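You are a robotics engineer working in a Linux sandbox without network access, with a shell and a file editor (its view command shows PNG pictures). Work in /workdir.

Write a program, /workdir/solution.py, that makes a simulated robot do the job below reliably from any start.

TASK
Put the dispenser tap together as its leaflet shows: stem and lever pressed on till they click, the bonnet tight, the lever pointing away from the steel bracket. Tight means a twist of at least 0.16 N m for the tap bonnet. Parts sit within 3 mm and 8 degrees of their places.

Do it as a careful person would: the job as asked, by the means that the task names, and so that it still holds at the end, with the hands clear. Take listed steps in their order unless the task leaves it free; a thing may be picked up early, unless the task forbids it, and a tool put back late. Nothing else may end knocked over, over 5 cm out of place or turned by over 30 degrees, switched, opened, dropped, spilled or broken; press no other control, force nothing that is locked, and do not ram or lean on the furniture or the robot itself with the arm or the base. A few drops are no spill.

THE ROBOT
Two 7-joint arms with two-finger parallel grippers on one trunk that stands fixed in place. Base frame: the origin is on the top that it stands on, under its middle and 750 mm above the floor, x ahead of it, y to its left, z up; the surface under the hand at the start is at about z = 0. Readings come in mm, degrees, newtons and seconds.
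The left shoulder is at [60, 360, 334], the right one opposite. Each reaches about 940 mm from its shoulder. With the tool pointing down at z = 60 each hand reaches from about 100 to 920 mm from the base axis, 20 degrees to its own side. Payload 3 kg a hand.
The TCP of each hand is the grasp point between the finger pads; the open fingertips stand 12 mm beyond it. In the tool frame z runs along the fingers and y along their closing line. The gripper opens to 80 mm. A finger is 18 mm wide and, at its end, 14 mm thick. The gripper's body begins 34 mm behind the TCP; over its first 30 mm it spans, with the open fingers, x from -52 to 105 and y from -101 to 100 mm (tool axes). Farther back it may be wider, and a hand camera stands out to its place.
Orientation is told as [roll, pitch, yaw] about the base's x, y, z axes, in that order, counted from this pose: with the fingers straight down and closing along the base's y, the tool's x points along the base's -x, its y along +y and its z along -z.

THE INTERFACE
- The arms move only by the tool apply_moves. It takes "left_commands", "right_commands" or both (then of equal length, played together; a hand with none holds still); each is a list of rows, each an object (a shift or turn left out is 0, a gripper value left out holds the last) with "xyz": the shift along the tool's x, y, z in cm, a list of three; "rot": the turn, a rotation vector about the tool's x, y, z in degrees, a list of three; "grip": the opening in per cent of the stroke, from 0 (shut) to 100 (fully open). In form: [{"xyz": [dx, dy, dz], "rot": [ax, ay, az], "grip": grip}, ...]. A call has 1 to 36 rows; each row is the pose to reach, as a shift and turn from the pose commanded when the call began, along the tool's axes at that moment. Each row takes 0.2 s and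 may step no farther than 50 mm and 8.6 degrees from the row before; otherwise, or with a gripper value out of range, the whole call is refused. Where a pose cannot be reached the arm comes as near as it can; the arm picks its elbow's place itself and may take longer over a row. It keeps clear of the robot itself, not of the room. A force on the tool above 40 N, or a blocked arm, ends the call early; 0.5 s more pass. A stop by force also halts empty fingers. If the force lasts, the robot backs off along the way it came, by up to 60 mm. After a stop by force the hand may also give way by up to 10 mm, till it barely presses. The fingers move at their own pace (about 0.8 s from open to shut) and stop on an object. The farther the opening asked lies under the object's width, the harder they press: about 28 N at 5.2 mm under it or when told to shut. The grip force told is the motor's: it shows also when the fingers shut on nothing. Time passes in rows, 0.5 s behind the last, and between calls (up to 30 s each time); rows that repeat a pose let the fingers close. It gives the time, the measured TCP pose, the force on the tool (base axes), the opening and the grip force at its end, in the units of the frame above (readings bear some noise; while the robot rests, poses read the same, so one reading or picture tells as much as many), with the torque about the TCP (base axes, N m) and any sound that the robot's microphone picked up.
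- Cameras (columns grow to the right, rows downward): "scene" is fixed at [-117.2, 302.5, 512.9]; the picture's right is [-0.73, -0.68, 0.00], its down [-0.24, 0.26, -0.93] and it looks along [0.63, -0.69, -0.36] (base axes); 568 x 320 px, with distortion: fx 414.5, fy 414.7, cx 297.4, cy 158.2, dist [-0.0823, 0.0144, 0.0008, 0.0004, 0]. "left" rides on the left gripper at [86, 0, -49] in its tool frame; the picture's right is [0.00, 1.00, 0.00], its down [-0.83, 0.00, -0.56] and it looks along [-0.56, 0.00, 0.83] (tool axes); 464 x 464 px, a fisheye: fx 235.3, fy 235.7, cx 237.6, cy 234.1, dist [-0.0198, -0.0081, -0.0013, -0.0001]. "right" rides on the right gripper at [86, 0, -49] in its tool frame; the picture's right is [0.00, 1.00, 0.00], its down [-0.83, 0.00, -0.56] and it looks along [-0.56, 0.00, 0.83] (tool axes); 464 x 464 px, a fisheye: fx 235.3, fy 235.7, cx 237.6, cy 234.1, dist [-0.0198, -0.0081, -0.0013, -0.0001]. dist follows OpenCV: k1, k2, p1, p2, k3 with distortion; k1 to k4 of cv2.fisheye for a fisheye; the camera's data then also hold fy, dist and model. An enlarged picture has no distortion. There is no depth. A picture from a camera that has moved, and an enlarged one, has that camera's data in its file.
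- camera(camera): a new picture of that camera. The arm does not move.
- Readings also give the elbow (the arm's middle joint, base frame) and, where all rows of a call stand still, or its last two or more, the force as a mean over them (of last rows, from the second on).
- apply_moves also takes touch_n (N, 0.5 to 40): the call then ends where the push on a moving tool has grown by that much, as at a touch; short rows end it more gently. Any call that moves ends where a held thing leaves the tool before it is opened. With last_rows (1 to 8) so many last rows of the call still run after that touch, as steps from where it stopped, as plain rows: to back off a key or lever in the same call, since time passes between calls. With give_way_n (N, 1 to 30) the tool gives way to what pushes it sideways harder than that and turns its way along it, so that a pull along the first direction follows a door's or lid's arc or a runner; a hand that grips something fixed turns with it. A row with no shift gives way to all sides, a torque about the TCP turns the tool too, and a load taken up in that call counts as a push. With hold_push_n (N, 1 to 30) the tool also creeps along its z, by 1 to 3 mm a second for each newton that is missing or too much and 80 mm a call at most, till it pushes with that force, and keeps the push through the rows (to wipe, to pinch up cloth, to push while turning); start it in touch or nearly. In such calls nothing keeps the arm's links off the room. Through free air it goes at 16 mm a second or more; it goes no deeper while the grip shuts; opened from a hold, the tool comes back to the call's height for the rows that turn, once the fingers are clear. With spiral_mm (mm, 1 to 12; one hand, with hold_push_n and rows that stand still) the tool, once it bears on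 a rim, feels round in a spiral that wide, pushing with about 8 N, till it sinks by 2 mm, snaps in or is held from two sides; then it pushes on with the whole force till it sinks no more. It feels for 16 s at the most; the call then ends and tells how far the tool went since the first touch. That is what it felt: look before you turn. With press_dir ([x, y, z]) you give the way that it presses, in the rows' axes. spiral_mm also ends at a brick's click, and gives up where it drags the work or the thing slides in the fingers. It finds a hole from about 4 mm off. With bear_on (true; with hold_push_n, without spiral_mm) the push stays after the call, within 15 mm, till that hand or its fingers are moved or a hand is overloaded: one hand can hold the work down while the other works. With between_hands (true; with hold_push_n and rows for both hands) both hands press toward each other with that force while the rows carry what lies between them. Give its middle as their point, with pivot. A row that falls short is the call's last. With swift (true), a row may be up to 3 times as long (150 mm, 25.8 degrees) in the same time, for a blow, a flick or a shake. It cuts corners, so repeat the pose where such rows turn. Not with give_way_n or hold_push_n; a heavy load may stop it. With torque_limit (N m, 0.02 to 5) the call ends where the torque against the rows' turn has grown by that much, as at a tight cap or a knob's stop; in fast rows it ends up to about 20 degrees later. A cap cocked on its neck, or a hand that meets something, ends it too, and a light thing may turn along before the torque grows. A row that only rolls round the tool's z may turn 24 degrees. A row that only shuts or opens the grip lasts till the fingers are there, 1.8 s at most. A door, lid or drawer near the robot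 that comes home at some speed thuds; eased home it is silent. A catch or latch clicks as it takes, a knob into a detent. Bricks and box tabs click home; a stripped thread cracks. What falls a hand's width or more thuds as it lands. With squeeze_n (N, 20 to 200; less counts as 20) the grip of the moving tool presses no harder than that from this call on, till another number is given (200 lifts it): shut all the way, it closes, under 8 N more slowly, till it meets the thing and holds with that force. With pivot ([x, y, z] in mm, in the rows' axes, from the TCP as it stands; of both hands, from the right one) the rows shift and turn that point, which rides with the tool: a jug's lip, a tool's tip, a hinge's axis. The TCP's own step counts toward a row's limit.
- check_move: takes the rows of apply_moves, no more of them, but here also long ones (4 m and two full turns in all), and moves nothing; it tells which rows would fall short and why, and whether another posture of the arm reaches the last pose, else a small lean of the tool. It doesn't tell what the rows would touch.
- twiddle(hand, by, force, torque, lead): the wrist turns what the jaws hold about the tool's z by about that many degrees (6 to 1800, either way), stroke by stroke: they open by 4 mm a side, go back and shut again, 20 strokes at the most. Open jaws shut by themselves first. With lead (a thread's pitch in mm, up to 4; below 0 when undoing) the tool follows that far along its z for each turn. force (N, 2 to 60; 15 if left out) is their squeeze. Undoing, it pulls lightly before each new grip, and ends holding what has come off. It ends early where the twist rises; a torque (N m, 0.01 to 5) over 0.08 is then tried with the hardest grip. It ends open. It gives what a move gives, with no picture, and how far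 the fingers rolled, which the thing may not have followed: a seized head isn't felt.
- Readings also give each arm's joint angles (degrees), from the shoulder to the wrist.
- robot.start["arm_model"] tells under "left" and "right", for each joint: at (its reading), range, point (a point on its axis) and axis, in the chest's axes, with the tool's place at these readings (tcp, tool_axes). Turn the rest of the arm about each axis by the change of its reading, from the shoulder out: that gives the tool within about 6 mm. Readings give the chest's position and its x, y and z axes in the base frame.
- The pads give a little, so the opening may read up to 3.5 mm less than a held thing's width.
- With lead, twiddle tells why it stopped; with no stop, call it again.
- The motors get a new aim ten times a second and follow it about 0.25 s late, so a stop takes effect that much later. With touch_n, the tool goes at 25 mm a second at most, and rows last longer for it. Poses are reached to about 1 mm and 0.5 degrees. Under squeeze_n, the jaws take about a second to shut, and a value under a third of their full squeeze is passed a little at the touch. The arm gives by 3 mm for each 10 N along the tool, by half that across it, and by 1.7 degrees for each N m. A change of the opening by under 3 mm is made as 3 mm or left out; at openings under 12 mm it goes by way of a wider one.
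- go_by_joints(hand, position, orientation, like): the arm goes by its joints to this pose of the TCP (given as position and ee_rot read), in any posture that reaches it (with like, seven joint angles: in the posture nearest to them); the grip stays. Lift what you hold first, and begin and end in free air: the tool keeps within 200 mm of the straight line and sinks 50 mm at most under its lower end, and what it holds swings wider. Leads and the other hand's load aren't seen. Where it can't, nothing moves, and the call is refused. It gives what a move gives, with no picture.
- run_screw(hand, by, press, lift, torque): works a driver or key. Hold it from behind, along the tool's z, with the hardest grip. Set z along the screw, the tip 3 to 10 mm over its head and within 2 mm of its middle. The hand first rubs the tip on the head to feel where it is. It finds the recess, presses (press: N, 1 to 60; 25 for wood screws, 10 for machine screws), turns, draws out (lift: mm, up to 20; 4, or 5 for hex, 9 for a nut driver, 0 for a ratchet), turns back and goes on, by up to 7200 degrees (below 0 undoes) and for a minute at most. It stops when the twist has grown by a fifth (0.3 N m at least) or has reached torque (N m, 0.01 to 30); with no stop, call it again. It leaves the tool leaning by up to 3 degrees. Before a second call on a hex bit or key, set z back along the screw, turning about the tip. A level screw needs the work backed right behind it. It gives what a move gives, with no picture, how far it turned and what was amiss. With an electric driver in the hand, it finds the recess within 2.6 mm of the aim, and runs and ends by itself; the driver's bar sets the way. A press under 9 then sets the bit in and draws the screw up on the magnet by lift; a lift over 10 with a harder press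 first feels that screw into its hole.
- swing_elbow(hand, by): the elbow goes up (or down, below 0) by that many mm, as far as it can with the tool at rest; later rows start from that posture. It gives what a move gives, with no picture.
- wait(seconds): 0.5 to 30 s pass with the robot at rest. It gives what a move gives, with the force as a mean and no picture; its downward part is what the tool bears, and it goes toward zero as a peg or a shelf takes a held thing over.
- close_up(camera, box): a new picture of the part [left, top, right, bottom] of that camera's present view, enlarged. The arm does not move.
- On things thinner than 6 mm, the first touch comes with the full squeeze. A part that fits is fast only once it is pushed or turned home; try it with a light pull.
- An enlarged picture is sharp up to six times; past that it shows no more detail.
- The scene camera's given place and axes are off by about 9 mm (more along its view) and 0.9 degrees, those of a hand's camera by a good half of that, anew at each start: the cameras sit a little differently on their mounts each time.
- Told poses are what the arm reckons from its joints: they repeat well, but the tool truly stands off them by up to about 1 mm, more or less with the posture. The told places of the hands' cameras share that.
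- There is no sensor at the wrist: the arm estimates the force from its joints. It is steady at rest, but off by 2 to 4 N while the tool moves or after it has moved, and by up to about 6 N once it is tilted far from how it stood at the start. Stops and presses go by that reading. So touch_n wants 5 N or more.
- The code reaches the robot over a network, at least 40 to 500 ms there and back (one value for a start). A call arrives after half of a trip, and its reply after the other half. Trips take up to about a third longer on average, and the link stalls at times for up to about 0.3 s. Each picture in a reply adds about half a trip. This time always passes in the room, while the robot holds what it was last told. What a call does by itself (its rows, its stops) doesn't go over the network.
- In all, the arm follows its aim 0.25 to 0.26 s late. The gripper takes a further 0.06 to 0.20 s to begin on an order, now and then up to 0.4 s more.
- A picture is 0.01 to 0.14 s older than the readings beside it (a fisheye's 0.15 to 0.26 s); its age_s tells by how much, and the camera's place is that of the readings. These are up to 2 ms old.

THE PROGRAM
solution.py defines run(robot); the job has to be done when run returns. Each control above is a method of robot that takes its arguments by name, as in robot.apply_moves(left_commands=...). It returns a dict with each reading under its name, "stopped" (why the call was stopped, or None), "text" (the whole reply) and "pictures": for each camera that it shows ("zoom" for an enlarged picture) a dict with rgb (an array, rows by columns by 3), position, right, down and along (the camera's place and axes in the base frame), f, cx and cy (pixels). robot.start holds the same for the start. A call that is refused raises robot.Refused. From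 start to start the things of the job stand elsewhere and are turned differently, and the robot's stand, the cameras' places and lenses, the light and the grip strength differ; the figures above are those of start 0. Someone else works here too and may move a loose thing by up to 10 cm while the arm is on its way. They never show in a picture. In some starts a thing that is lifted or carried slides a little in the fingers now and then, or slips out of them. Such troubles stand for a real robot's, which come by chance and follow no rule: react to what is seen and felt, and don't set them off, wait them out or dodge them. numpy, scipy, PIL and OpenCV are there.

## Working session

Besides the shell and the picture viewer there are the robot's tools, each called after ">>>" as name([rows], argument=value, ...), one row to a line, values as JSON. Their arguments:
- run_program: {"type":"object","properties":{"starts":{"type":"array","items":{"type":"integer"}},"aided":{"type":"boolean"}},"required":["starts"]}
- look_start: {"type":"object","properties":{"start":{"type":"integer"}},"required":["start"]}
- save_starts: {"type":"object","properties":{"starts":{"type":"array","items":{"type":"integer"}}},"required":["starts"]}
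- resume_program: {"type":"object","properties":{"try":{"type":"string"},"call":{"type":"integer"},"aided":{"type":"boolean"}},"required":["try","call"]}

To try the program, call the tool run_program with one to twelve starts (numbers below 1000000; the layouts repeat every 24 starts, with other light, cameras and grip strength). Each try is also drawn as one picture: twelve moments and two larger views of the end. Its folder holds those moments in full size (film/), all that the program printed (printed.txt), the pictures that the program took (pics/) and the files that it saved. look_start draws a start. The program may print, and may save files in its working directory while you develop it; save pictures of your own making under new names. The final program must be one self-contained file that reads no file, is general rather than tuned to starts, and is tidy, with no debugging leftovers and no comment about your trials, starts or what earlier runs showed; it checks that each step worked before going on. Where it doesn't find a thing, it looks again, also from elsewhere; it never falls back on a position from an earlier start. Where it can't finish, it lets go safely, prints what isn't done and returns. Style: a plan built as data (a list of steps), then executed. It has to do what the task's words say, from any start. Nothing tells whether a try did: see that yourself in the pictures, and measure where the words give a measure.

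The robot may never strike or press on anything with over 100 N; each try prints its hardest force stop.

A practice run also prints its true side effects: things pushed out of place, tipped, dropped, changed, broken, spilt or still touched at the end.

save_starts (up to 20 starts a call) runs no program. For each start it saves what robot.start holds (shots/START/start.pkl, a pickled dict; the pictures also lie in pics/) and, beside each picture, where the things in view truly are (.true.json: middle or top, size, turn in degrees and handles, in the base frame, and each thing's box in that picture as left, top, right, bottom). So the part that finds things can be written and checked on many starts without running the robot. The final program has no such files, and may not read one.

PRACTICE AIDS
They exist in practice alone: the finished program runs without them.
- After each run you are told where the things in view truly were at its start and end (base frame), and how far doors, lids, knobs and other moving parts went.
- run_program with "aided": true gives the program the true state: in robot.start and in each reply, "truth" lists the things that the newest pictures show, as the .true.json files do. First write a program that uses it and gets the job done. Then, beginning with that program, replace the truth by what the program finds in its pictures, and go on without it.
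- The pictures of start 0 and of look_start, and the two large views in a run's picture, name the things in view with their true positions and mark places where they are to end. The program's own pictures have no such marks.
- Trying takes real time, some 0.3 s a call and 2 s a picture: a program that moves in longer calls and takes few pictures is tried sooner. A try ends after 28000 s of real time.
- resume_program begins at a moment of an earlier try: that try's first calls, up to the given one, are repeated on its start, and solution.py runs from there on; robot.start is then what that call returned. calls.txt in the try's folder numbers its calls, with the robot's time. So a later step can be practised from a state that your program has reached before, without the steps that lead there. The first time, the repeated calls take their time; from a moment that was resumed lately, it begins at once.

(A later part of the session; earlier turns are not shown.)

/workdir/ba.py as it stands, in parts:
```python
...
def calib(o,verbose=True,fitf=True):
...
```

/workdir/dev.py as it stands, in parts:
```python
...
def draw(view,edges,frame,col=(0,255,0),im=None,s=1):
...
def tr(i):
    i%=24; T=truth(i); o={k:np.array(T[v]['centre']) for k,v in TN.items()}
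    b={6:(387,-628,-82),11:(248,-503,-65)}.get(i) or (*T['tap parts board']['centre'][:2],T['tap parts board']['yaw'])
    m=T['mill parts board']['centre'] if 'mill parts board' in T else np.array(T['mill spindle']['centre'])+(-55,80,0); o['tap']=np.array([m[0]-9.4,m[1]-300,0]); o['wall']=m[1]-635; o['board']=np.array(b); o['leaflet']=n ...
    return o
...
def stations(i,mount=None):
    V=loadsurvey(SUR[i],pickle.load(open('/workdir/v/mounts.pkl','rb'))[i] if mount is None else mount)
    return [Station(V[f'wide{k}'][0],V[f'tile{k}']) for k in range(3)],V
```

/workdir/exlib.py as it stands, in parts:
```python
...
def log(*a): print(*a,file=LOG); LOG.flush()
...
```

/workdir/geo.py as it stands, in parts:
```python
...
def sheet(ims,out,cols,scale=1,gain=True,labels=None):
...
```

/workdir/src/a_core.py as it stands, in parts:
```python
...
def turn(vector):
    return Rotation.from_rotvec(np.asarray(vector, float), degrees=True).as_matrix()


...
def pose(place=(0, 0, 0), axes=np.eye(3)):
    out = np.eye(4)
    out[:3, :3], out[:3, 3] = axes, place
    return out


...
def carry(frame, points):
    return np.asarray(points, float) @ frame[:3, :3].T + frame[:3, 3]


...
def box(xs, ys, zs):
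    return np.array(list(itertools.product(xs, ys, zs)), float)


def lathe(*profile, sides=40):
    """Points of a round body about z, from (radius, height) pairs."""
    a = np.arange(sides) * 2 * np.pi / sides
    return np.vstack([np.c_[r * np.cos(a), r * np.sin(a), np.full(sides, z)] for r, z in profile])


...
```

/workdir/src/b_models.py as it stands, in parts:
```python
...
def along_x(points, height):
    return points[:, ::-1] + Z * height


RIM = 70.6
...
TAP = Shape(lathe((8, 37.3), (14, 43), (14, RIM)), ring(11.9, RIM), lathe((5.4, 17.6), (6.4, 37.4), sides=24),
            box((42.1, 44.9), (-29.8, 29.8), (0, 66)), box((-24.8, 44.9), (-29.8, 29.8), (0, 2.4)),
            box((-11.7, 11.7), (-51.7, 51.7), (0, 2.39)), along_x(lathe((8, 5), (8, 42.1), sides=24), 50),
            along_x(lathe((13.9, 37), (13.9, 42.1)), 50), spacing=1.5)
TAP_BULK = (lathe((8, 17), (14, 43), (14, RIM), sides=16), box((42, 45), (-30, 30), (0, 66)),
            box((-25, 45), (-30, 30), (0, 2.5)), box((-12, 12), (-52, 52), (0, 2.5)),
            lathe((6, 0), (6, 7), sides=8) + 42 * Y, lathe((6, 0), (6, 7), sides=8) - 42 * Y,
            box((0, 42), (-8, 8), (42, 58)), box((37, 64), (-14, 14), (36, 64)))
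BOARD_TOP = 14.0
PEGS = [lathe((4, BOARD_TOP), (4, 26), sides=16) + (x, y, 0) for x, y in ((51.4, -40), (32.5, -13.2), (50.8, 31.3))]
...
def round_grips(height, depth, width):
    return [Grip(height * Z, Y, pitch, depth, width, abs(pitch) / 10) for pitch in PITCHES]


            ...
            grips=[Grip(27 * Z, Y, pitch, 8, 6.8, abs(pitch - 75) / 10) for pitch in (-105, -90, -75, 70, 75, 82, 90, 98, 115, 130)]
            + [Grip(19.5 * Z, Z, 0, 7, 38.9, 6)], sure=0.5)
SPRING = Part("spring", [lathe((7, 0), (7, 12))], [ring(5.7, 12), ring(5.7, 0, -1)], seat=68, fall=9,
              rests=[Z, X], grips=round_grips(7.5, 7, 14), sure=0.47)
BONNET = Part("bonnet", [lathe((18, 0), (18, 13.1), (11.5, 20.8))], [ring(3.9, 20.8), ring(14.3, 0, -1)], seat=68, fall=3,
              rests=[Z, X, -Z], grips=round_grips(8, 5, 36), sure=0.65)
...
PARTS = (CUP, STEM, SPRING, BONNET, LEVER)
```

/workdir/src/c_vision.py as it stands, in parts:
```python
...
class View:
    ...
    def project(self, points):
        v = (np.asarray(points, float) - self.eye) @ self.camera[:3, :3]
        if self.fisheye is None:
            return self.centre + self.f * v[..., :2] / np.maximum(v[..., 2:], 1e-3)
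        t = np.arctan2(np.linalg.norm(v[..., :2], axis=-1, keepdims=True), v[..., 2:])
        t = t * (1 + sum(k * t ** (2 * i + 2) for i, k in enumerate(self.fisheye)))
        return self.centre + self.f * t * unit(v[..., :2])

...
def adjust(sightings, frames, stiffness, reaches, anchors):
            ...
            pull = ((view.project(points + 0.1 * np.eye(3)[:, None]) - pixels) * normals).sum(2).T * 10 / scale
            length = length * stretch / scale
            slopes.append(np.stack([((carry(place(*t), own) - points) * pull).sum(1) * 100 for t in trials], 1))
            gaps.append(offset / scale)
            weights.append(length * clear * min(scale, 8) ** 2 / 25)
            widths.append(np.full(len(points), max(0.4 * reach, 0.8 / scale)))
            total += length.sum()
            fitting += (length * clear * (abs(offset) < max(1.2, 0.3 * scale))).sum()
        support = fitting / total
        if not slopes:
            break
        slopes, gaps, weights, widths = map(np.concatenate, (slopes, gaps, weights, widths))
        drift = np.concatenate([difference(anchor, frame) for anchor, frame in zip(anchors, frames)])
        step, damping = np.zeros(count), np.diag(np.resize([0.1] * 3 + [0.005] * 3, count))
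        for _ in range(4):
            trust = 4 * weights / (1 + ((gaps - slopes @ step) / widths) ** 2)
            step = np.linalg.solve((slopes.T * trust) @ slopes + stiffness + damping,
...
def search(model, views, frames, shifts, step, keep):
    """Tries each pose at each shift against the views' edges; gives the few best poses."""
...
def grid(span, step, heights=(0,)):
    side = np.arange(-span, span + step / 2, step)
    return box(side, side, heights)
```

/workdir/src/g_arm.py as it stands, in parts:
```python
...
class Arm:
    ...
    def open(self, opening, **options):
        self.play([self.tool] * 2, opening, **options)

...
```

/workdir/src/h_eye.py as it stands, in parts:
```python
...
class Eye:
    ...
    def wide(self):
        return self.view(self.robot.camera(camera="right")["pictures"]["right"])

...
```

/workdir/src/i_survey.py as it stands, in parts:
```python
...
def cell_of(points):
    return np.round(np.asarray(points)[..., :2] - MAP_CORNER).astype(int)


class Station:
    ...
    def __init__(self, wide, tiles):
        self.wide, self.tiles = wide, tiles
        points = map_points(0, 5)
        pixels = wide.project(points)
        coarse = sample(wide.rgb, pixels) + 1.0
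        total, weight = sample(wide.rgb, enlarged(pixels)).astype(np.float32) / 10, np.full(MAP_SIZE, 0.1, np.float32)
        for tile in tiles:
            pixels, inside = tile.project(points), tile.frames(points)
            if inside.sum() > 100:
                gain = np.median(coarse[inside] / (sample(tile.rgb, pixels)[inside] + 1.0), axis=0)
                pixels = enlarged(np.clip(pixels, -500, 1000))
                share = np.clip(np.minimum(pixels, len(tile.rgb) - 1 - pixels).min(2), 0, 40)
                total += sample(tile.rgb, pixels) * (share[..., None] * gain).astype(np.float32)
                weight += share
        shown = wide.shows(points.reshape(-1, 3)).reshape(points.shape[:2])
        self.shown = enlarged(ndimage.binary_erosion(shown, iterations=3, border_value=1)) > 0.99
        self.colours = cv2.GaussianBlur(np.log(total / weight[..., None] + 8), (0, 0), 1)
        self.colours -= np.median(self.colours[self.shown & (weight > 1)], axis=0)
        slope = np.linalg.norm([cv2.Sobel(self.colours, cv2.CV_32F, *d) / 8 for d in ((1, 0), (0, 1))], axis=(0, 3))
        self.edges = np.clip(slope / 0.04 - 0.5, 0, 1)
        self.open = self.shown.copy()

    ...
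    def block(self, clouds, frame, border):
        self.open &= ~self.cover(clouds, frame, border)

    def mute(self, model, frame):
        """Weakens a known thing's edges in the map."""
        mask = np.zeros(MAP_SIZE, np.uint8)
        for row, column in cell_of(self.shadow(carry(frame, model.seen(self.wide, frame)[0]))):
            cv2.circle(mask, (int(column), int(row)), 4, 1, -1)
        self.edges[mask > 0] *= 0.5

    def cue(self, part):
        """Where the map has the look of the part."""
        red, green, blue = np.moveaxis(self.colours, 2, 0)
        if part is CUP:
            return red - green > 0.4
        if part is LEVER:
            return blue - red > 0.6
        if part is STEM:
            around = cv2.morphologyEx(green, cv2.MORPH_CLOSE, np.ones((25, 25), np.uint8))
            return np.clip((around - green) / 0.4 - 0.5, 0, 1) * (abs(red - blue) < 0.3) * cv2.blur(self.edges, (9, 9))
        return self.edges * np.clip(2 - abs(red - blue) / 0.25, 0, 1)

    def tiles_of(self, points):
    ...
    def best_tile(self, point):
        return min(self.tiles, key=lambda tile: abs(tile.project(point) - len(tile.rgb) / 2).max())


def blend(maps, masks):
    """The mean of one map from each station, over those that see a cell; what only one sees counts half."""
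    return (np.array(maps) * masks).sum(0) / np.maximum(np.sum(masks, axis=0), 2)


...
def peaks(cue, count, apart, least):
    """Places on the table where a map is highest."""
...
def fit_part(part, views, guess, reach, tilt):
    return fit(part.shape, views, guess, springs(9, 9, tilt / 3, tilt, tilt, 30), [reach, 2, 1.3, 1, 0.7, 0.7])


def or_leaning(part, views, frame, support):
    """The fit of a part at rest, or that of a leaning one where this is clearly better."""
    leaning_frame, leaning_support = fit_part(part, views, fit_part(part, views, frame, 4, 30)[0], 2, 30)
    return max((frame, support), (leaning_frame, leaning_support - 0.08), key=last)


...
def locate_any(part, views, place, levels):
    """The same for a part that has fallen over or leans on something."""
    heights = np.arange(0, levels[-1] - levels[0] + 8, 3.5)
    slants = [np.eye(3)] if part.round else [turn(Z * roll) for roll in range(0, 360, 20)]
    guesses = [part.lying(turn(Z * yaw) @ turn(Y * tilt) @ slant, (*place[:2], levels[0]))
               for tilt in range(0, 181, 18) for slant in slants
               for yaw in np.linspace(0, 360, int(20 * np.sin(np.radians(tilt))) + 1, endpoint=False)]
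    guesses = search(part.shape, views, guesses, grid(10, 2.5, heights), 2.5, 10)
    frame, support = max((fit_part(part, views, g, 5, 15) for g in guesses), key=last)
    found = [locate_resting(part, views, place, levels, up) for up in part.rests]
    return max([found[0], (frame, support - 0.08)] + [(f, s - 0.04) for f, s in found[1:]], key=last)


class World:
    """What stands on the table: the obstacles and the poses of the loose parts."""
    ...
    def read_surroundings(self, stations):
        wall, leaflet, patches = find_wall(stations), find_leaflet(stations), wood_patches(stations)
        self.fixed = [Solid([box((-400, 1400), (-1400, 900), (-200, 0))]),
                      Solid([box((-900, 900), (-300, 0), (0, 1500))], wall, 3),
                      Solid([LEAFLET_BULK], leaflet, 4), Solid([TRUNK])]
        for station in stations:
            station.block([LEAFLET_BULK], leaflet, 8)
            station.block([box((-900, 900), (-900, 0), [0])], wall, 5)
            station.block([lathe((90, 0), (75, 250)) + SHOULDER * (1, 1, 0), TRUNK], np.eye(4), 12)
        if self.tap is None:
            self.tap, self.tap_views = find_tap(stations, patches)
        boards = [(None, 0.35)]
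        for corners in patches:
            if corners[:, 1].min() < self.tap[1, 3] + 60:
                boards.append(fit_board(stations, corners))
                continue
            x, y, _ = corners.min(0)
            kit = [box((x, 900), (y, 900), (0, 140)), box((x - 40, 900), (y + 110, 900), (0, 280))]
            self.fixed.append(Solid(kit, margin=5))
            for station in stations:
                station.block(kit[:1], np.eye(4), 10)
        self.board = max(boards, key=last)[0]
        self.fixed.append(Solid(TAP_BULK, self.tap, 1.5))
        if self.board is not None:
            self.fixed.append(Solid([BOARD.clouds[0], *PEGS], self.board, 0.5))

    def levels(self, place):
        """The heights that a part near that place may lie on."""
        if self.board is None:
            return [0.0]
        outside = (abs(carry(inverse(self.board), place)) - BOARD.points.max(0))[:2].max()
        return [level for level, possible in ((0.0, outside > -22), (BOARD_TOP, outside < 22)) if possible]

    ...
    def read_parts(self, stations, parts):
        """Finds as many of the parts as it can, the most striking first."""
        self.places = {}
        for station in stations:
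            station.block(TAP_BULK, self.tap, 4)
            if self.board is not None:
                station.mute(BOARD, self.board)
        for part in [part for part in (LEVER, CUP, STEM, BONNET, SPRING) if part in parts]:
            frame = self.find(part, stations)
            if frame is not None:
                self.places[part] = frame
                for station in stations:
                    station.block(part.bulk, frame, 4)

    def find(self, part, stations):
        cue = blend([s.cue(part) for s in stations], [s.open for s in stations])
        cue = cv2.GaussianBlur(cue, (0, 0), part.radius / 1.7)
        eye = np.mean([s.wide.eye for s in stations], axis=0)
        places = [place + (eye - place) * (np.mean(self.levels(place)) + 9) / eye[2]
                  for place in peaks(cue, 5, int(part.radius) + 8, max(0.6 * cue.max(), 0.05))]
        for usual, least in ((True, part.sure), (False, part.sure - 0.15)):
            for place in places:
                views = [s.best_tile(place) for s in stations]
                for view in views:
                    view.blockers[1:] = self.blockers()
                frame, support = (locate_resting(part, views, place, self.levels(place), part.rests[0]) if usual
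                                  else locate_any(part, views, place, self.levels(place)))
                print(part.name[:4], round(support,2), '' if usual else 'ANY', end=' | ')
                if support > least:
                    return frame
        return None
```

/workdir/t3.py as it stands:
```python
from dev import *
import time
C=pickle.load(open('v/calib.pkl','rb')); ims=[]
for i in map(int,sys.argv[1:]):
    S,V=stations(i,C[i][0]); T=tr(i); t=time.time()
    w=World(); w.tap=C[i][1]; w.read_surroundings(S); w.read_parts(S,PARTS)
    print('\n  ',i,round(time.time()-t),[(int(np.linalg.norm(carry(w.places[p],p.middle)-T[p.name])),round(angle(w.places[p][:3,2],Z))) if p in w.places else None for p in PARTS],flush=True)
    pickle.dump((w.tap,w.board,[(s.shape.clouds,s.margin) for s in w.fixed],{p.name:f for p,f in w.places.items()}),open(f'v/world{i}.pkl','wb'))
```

View /workdir/v/m1.png

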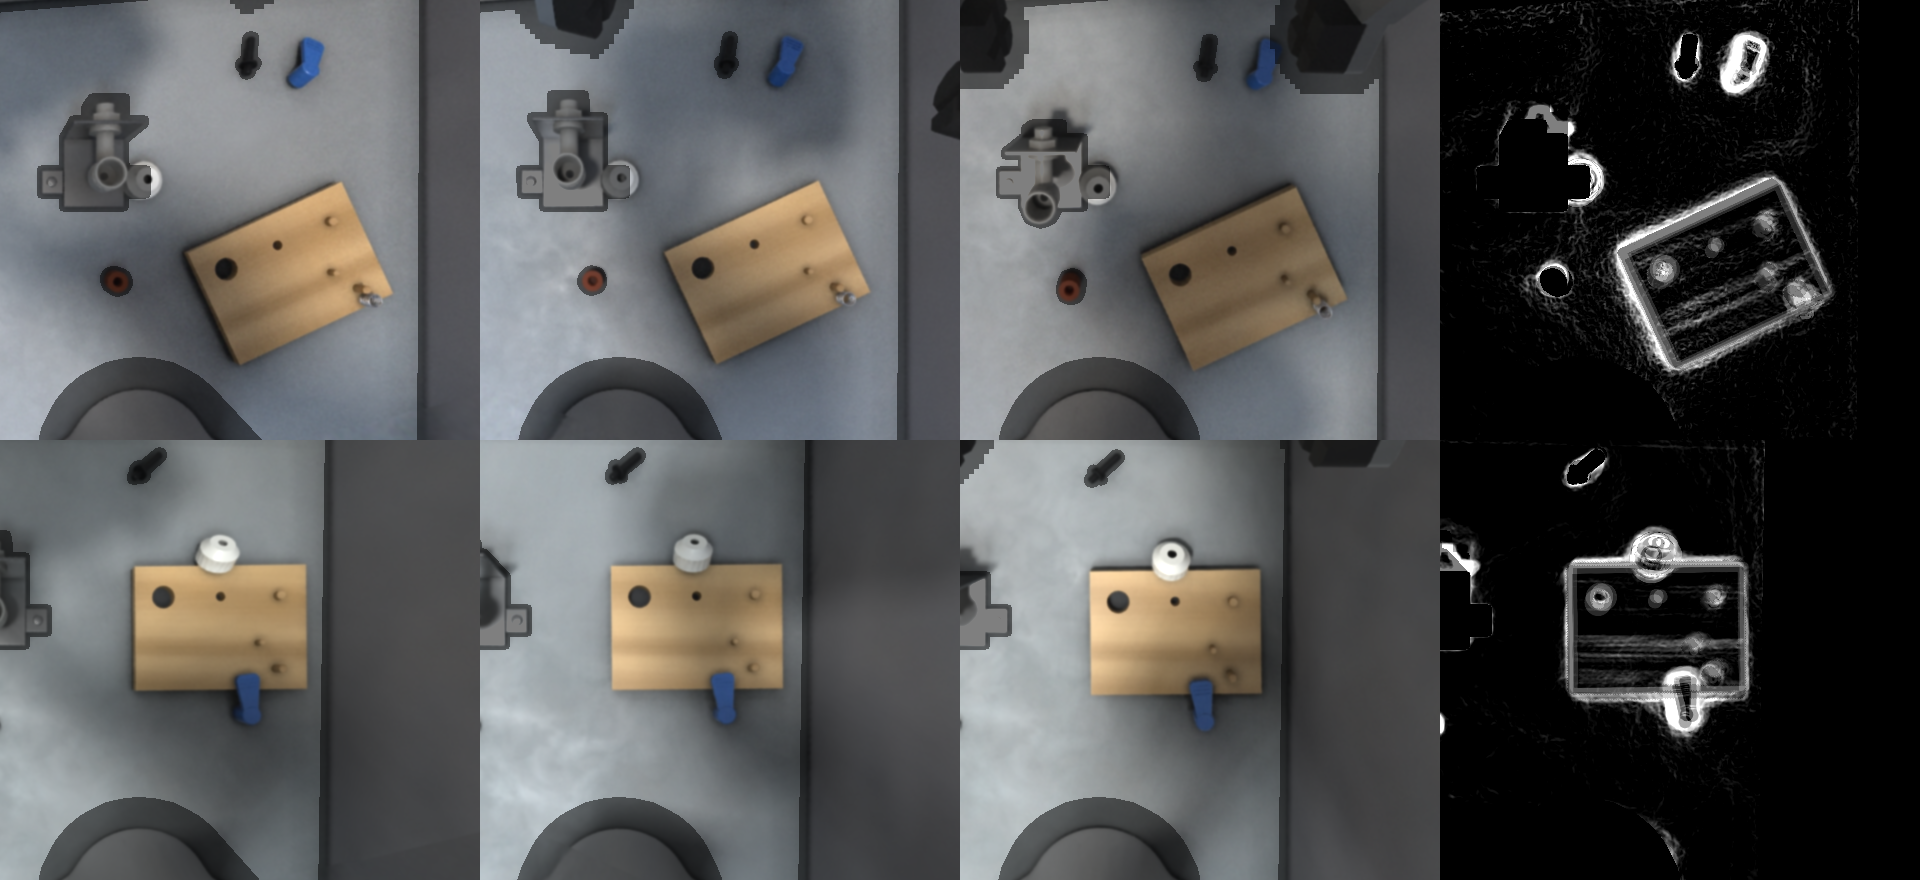

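```bash
cd /workdir && python3 - <<'E'
s=open('src/i_survey.py').read()
s=s.replace('''        self.colours = cv2.GaussianBlur(np.log(total / weight[..., None] + 8), (0, 0), 1)
''','''        sharp = np.log(total / weight[..., None] + 8)
        self.colours = cv2.GaussianBlur(sharp, (0, 0), 1)
        self.texture = np.clip(abs((sharp - self.colours).mean(2)) / 0.06 - 0.3, 0, 1)
''')
s=s.replace('''        return self.edges * np.clip(2 - abs(red - blue) / 0.25, 0, 1)
''','''        if part is BONNET:
            around = cv2.morphologyEx(blue, cv2.MORPH_OPEN, np.ones((51, 51), np.uint8))
            return np.clip((blue - around) / 0.3 - 0.5, 0, 1) * (abs(red - blue) < 0.3) * (cv2.blur(self.edges, (15, 15)) > 0.1)
        return self.texture
''')
s=s.replace("self.edges[mask > 0] *= 0.5","self.texture[mask > 0] *= 0.5")
s=s.replace("cv2.circle(mask, (int(column), int(row)), 4, 1, -1)","cv2.circle(mask, (int(column), int(row)), 3, 1, -1)")
s=s.replace('''            station.block(TAP_BULK, self.tap, 4)
''','''            station.block(TAP_BULK[:5], self.tap, 3)
            station.mute(TAP, self.tap)
''')
open('src/i_survey.py','w').write(s)
s=open('src/b_models.py').read()
old=s[s.index("TAP_BULK"):s.index("BOARD_TOP =")]
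s=s.replace(old,'''TAP_BULK = (lathe((8, 17), (14, 43), (14, RIM), sides=16), box((42, 45), (-30, 30), (0, 66)),
            box((0, 42), (-8, 8), (42, 58)), box((37, 64), (-14, 14), (36, 64)), box((-25, 45), (-30, 30), (0, 2.5)),
            box((-12, 12), (-52, 52), (0, 2.5)), *[lathe((6, 0), (6, 7), sides=8) + y * Y for y in (-42, 42)])
''')
open('src/b_models.py','w').write(s)
E
cat > t4.py <<'E'
from dev import *
C=pickle.load(open('v/calib.pkl','rb')); ims=[]
def find(self,part,stations):
    cue = blend([s.cue(part) for s in stations], [s.open for s in stations])
    cue = cv2.GaussianBlur(cue, (0, 0), part.radius / 2)
    eye = np.mean([s.wide.eye for s in stations], axis=0)
    pk=peaks(cue, 8, int(part.radius) + 8, 0.01); val=[cue[tuple(cell_of(p))] for p in pk]
    pl=[place + (eye - place) * (np.mean(self.levels(place)) + 9) / eye[2] for place in pk]
    d=[np.linalg.norm((p-T[part.name])[:2]) for p in pl]; k=int(np.argmin(d))
    print('%s #%d %2.0fmm %.2f/%.2f'%(part.name[:4],k,d[k],val[k],max(val[:k]+val[k+1:]+[0])),end=' | ')
    f=W[3].get(part.name)
    if f is None or np.linalg.norm(carry(f,part.middle)-T[part.name])>6: f=pose(T[part.name]-part.middle)
    return f
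World.find=find
for i in map(int,sys.argv[1:]):
    S,V=stations(i,C[i][0]); T=tr(i); W=pickle.load(open(f'v/world{i}.pkl','rb'))
    w=World(); w.tap=C[i][1]; w.read_surroundings(S); w.read_parts(S,PARTS); print(i)
E
export OMP_NUM_THREADS=1 OPENBLAS_NUM_THREADS=1; python3 t4.py $(seq 0 11) > v/a.txt 2>&1 & python3 t4.py $(seq 12 23) > v/b.txt 2>&1; wait; cat v/a.txt v/b.txt
```

```text
leve #0  6mm 0.43/0.17 | seal #0  1mm 0.73/0.12 | stem #0  8mm 0.44/0.29 | bonn #0  0mm 0.71/0.41 | spri #0  3mm 0.58/0.39 | 0
leve #0  7mm 0.46/0.18 | seal #0  0mm 0.64/0.08 | stem #0  5mm 0.38/0.16 | bonn #0  0mm 0.74/0.43 | spri #0  1mm 0.57/0.38 | 1
leve #0  2mm 0.49/0.15 | seal #0  4mm 0.77/0.20 | stem #0  7mm 0.43/0.25 | bonn #0  3mm 0.72/0.45 | spri #0  2mm 0.49/0.43 | 2
leve #0  1mm 0.48/0.13 | seal #0  1mm 0.75/0.13 | stem #0  4mm 0.39/0.26 | bonn #0  0mm 0.76/0.42 | spri #0  1mm 0.58/0.41 | 3
leve #0  4mm 0.47/0.16 | seal #0  3mm 0.68/0.08 | stem #0  5mm 0.38/0.25 | bonn #0  0mm 0.77/0.44 | spri #0  1mm 0.46/0.41 | 4
leve #0  5mm 0.49/0.17 | seal #0  1mm 0.67/0.08 | stem #0  5mm 0.38/0.30 | bonn #0  6mm 0.79/0.47 | spri #1  2mm 0.41/0.42 | 5
leve #0  2mm 0.50/0.16 | seal #0  1mm 0.67/0.07 | stem #0  5mm 0.48/0.21 | bonn #0  1mm 0.74/0.35 | spri #0  1mm 0.56/0.37 | 6
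leve #0  1mm 0.51/0.15 | seal #0  1mm 0.67/0.07 | stem #0  6mm 0.37/0.24 | bonn #0  2mm 0.78/0.52 | spri #0  2mm 0.55/0.39 | 7
leve #0  2mm 0.43/0.14 | seal #0  1mm 0.74/0.12 | stem #0  4mm 0.39/0.27 | bonn #0  3mm 0.73/0.43 | spri #0  1mm 0.55/0.42 | 8
leve #0  2mm 0.49/0.13 | seal #0  2mm 0.75/0.15 | stem #0  3mm 0.44/0.30 | bonn #0  1mm 0.71/0.34 | spri #0  2mm 0.47/0.38 | 9
leve #0  3mm 0.48/0.16 | seal #0  4mm 0.72/0.10 | stem #0  7mm 0.45/0.25 | bonn #0  1mm 0.75/0.51 | spri #0  2mm 0.45/0.43 | 10
leve #0  1mm 0.50/0.16 | seal #0  2mm 0.66/0.09 | stem #0  6mm 0.41/0.30 | bonn #0  0mm 0.71/0.51 | spri #2  2mm 0.44/0.47 | 11
leve #0  1mm 0.50/0.12 | seal #0  4mm 0.59/0.08 | stem #0  5mm 0.40/0.27 | bonn #0  3mm 0.80/0.42 | spri #0  4mm 0.61/0.43 | 12
leve #0  4mm 0.49/0.15 | seal #0  1mm 0.65/0.10 | stem #0  3mm 0.42/0.26 | bonn #0  3mm 0.75/0.42 | spri #0  1mm 0.65/0.47 | 13
leve #0  5mm 0.50/0.14 | seal #0  1mm 0.71/0.09 | stem #0  3mm 0.38/0.26 | bonn #0  1mm 0.70/0.44 | spri #0  1mm 0.61/0.48 | 14
leve #0  4mm 0.46/0.17 | seal #0  2mm 0.66/0.08 | stem #0  5mm 0.39/0.30 | bonn #0  2mm 0.73/0.56 | spri #0  3mm 0.68/0.47 | 15
leve #0  2mm 0.50/0.16 | seal #0  1mm 0.68/0.10 | stem #0  3mm 0.36/0.29 | bonn #0  1mm 0.69/0.45 | spri #0  2mm 0.63/0.48 | 16
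leve #0  2mm 0.47/0.13 | seal #0  2mm 0.69/0.08 | stem #0  3mm 0.35/0.28 | bonn #0  3mm 0.76/0.45 | spri #0  2mm 0.65/0.44 | 17
leve #0  1mm 0.48/0.13 | seal #0  2mm 0.67/0.06 | stem #0  5mm 0.35/0.27 | bonn #0  2mm 0.78/0.43 | spri #0  2mm 0.61/0.41 | 18
leve #0  3mm 0.51/0.21 | seal #0  1mm 0.67/0.10 | stem #0  7mm 0.45/0.26 | bonn #0  1mm 0.74/0.48 | spri #0  2mm 0.43/0.41 | 19
leve #0  4mm 0.48/0.17 | seal #0  3mm 0.68/0.08 | stem #0  4mm 0.36/0.27 | bonn #0  1mm 0.73/0.52 | spri #0  0mm 0.63/0.42 | 20
leve #0  5mm 0.48/0.16 | seal #0  1mm 0.69/0.09 | stem #0  4mm 0.37/0.17 | bonn #0  2mm 0.74/0.47 | spri #0  3mm 0.64/0.40 | 21
leve #0  7mm 0.39/0.06 | seal #0  3mm 0.62/0.07 | stem #0  6mm 0.41/0.24 | bonn #0  1mm 0.74/0.58 | spri #0  2mm 0.49/0.41 | 22
leve #0  1mm 0.48/0.14 | seal #0  2mm 0.71/0.10 | stem #1  3mm 0.38/0.39 | bonn #0  1mm 0.77/0.42 | spri #1  1mm 0.44/0.47 | 23
```

```bash
cd /workdir && python3 - <<'E'
s=open('src/i_survey.py').read()
s=s.replace('''    """The fit of a part at rest, or that of a leaning one where this is clearly better."""
''','''    """The fit of a part at rest, or, where that is poor, the fit of a leaning one if it is clearly better."""
    if support > part.sure:
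        return frame, support
''')
s=s.replace("part.radius / 1.7","part.radius / 2")
s=s.replace("grid(10, 2.5, heights)","grid(12.5, 2.5, heights)")
s=s.replace("peaks(cue, 5,","peaks(cue, 4,")
open('src/i_survey.py','w').write(s)
s=open('src/c_vision.py').read()
s=s.replace("support = fitting / total","support = fitting / max(total, 30 * len(sightings))")
open('src/c_vision.py','w').write(s)
s=open('src/b_models.py').read()
s=s.replace("round_grips(7.5, 7, 14), sure=0.47","round_grips(7.5, 7, 14), sure=0.45").replace("6)], sure=0.5)","6)], sure=0.52)")
open('src/b_models.py','w').write(s)
E
export OMP_NUM_THREADS=1 OPENBLAS_NUM_THREADS=1; python3 t3.py $(seq 0 11) > v/a.txt 2>&1 & python3 t3.py $(seq 12 23) > v/b.txt 2>&1; wait; cat v/a.txt v/b.txt | tr -s ' ' | paste - -
```

```text
leve 0.76 | seal 0.86 | stem 0.66 | bonn 0.93 | spri 0.54 | 	 0 4 [(0, 0), (0, 98), (0, 0), (0, 0), (0, 22)]
leve 0.63 | seal 0.78 | stem 0.65 | bonn 0.82 | spri 0.58 | 	 1 4 [(0, 0), (0, 98), (0, 0), (0, 0), (1, 22)]
leve 0.73 | seal 0.71 | stem 0.7 | bonn 0.79 | spri 0.56 | 	 2 4 [(1, 0), (1, 98), (1, 0), (1, 0), (0, 22)]
leve 0.7 | seal 0.88 | stem 0.62 | bonn 0.88 | spri 0.55 | 	 3 5 [(0, 0), (0, 98), (0, 0), (0, 0), (1, 4)]
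leve 0.72 | seal 0.9 | stem 0.71 | bonn 0.87 | spri 0.53 | 	 4 5 [(0, 0), (0, 98), (1, 0), (0, 0), (0, 22)]
leve 0.78 | seal 0.85 | stem 0.69 | bonn 0.86 | spri 0.49 | 	 5 5 [(0, 0), (1, 98), (230, 0), (1, 0), (1, 22)]
leve 0.77 | seal 0.85 | stem 0.65 | bonn 0.87 | spri 0.51 | 	 6 5 [(0, 0), (0, 98), (1, 0), (0, 0), (0, 22)]
leve 0.67 | seal 0.82 | stem 0.61 | bonn 0.84 | spri 0.57 | 	 7 5 [(1, 0), (1, 98), (3, 0), (1, 0), (1, 22)]
leve 0.79 | seal 0.83 | stem 0.69 | bonn 0.91 | spri 0.55 | 	 8 5 [(0, 0), (0, 98), (0, 0), (0, 0), (0, 22)]
leve 0.33 | leve 0.64 ANY | seal 0.89 | stem 0.67 | bonn 0.92 | spri 0.61 | 	 9 42 [(0, 0), (0, 98), (1, 0), (0, 0), (1, 46)]
leve 0.71 | seal 0.88 | stem 0.57 | bonn 0.84 | spri 0.6 | 	 10 4 [(2, 0), (2, 98), (3, 0), (1, 0), (2, 22)]
leve 0.72 | seal 0.74 | stem 0.64 | bonn 0.65 | spri 0.22 | spri 0.43 | spri 0.54 | 	 11 4 [(1, 0), (1, 98), (1, 0), (1, 0), (2, 22)]
leve 0.7 | seal 0.77 | stem 0.66 | bonn 0.43 | bonn 0.46 ANY | spri 0.59 | 	 12 11 [(2, 0), (2, 98), (3, 0), None, (1, 3)]
leve 0.7 | seal 0.87 | stem 0.61 | bonn 0.72 | spri 0.6 | 	 13 5 [(0, 0), (1, 98), (2, 0), (2, 0), (1, 22)]
leve 0.77 | seal 0.89 | stem 0.65 | bonn 0.86 | spri 0.62 | 	 14 5 [(1, 0), (0, 98), (1, 0), (0, 0), (1, 22)]
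leve 0.76 | seal 0.91 | stem 0.67 | bonn 0.93 | spri 0.53 | 	 15 5 [(1, 0), (1, 98), (2, 0), (1, 0), (0, 22)]
leve 0.77 | seal 0.85 | stem 0.67 | bonn 0.82 | spri 0.56 | 	 16 5 [(0, 0), (0, 98), (2, 0), (1, 0), (1, 22)]
leve 0.69 | seal 0.78 | stem 0.67 | bonn 0.82 | spri 0.52 | 	 17 5 [(0, 0), (0, 98), (1, 0), (1, 0), (0, 4)]
leve 0.75 | seal 0.82 | stem 0.67 | bonn 0.92 | spri 0.56 | 	 18 5 [(1, 0), (1, 98), (3, 0), (1, 0), (1, 3)]
leve 0.79 | seal 0.84 | stem 0.65 | bonn 0.91 | spri 0.52 | 	 19 5 [(0, 0), (0, 98), (1, 0), (0, 0), (0, 22)]
leve 0.7 | seal 0.72 | stem 0.55 | bonn 0.83 | spri 0.56 | 	 20 4 [(1, 0), (1, 98), (2, 0), (0, 0), (0, 22)]
leve 0.83 | seal 0.84 | stem 0.67 | bonn 0.9 | spri 0.51 | 	 21 4 [(1, 0), (1, 98), (1, 0), (1, 0), (0, 22)]
leve 0.69 | seal 0.78 | stem 0.67 | bonn 0.88 | spri 0.51 | 	 22 4 [(0, 0), (1, 99), (2, 0), (1, 0), (1, 21)]
leve 0.76 | seal 0.85 | stem 0.34 | stem 0.68 | bonn 0.84 | spri 0.42 | spri 0.5 | 	 23 6 [(0, 0), (0, 98), (1, 0), (0, 0), (0, 22)]
```

```bash
cd /workdir && cat >> dev.py <<'E'
def crop(v,model,f,p,h=45,s=3):
    u=v.project(p); im=draw(v,model,f,s=s); u=(u*s).astype(int); im=np.pad(im,((400,400),(400,400),(0,0)))
    return im[u[1]+400-s*h:u[1]+400+s*h,u[0]+400-s*h:u[0]+400+s*h]
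E
cat > t4.py <<'E'
from dev import *
C=pickle.load(open('v/calib.pkl','rb')); ims=[]
i=12
S,V=stations(i,C[i][0]); T=tr(i); p=T['bonnet']; views=[s.best_tile(p) for s in S]
f,s=locate_any(BONNET,views,p+(2,2,0),[0,14]); print(s,carry(f,BONNET.middle),f[:3,2])
ims+=[crop(v,BONNET.shape,f,p) for v in views]
f=pose(p,turn(34*Y))@pose(-BONNET.middle); f,s=fit_part(BONNET,views,f,3,15); print(s,carry(f,BONNET.middle),f[:3,2])
ims+=[crop(v,BONNET.shape,f,p) for v in views]
i=5
S,V=stations(i,C[i][0]); W=pickle.load(open(f'v/world{i}.pkl','rb')); f=W[3]['spring']; p=f[:3,3]
ims+=[crop(s.best_tile(p),SPRING.shape,f,p) for s in S]
sheet(ims,'v/m1.png',6,gain=False)
E
python3 t4.py
```

```text
0.45578119903741426 [ 399.76 -429.4    16.88] [-0.25 -0.14 -0.96]
0.900652907592054 [ 402.29 -429.86   17.55] [0.56 0.01 0.83]
```

View /workdir/v/m1.png

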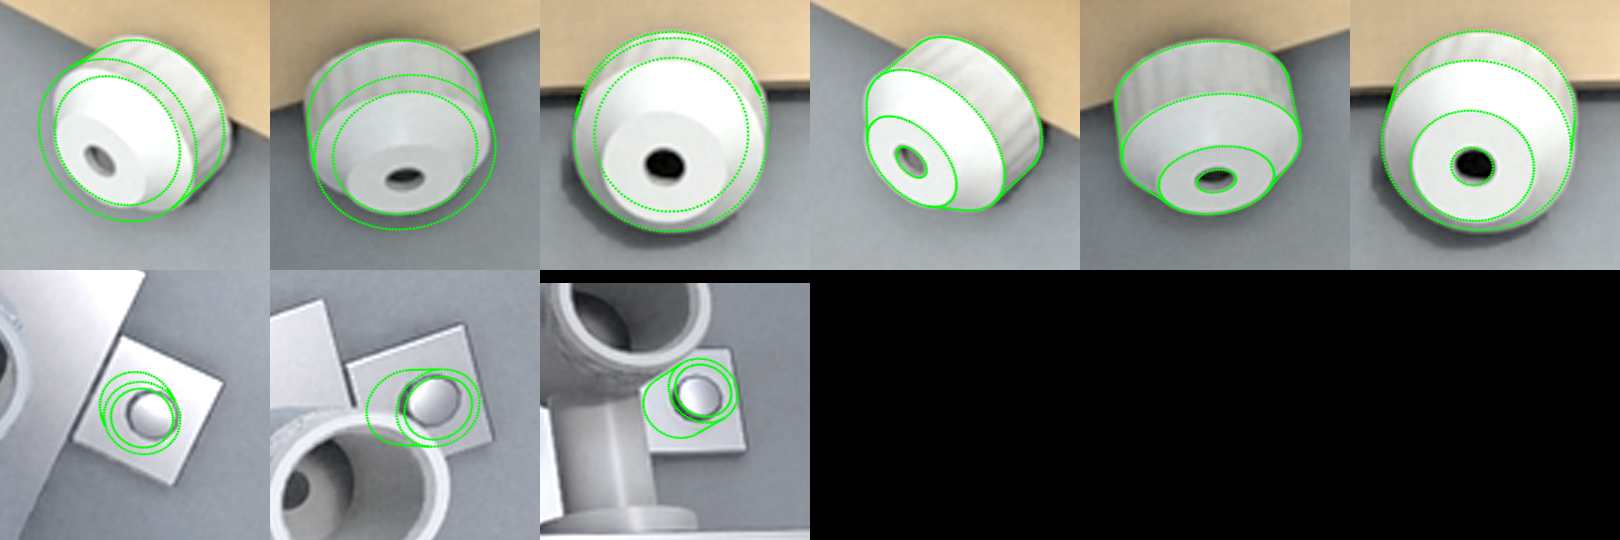

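```bash
cd /workdir && python3 - <<'E'
s=open('src/i_survey.py').read()
s=s.replace('''    guesses = search(part.shape, views, guesses, grid(12.5, 2.5, heights), 2.5, 10)
''','''    guesses = search(part.shape, views, guesses, grid(12.5, 2.5, heights), 2.5, 90)
    guesses = search(part.shape, views, guesses, grid(2.4, 1.2, (-2.4, -1.2, 0, 1.2, 2.4)), 1.2, 10)
''')
open('src/i_survey.py','w').write(s)
s=open('src/b_models.py').read()
s=s.replace('''along_x(lathe((13.9, 37), (13.9, 42.1)), 50), spacing=1.5)''','''along_x(lathe((13.9, 37), (13.9, 42.1)), 50), *[lathe((4.9, 2.4), (4.9, 3.5), sides=20) + y * Y for y in (-41, 41)],
            spacing=1.5)''')
open('src/b_models.py','w').write(s)
E
cat > t4.py <<'E'
from dev import *
C=pickle.load(open('v/calib.pkl','rb')); ims=[]
for i in (5,8):
    S,V=stations(i,C[i][0]); t=C[i][1]
    for y in (-41,41):
        p=carry(t,(0,y,3)); ims+=[crop(s.best_tile(p),TAP,t,p,25,5) for s in S]
sheet(ims,'v/m1.png',6,gain=False)
E
python3 t4.py; python3 t3.py 5 12 9
```

```text
leve 0.78  | seal 0.85  | stem 0.69  | bonn 0.86  | spri 0.49  | 
   5 4 [(0, 0), (1, 98), (2, 0), (1, 0), (1, 22)]
leve 0.7  | seal 0.77  | stem 0.66  | bonn 0.43  | bonn 0.82 ANY | spri 0.59  | 
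   12 12 [(2, 0), (2, 98), (3, 0), (2, 34), (1, 3)]
leve 0.33  | leve 0.64 ANY | seal 0.89  | stem 0.67  | bonn 0.92  | spri 0.61  | 
   9 43 [(0, 0), (0, 98), (1, 0), (0, 0), (1, 46)]
```

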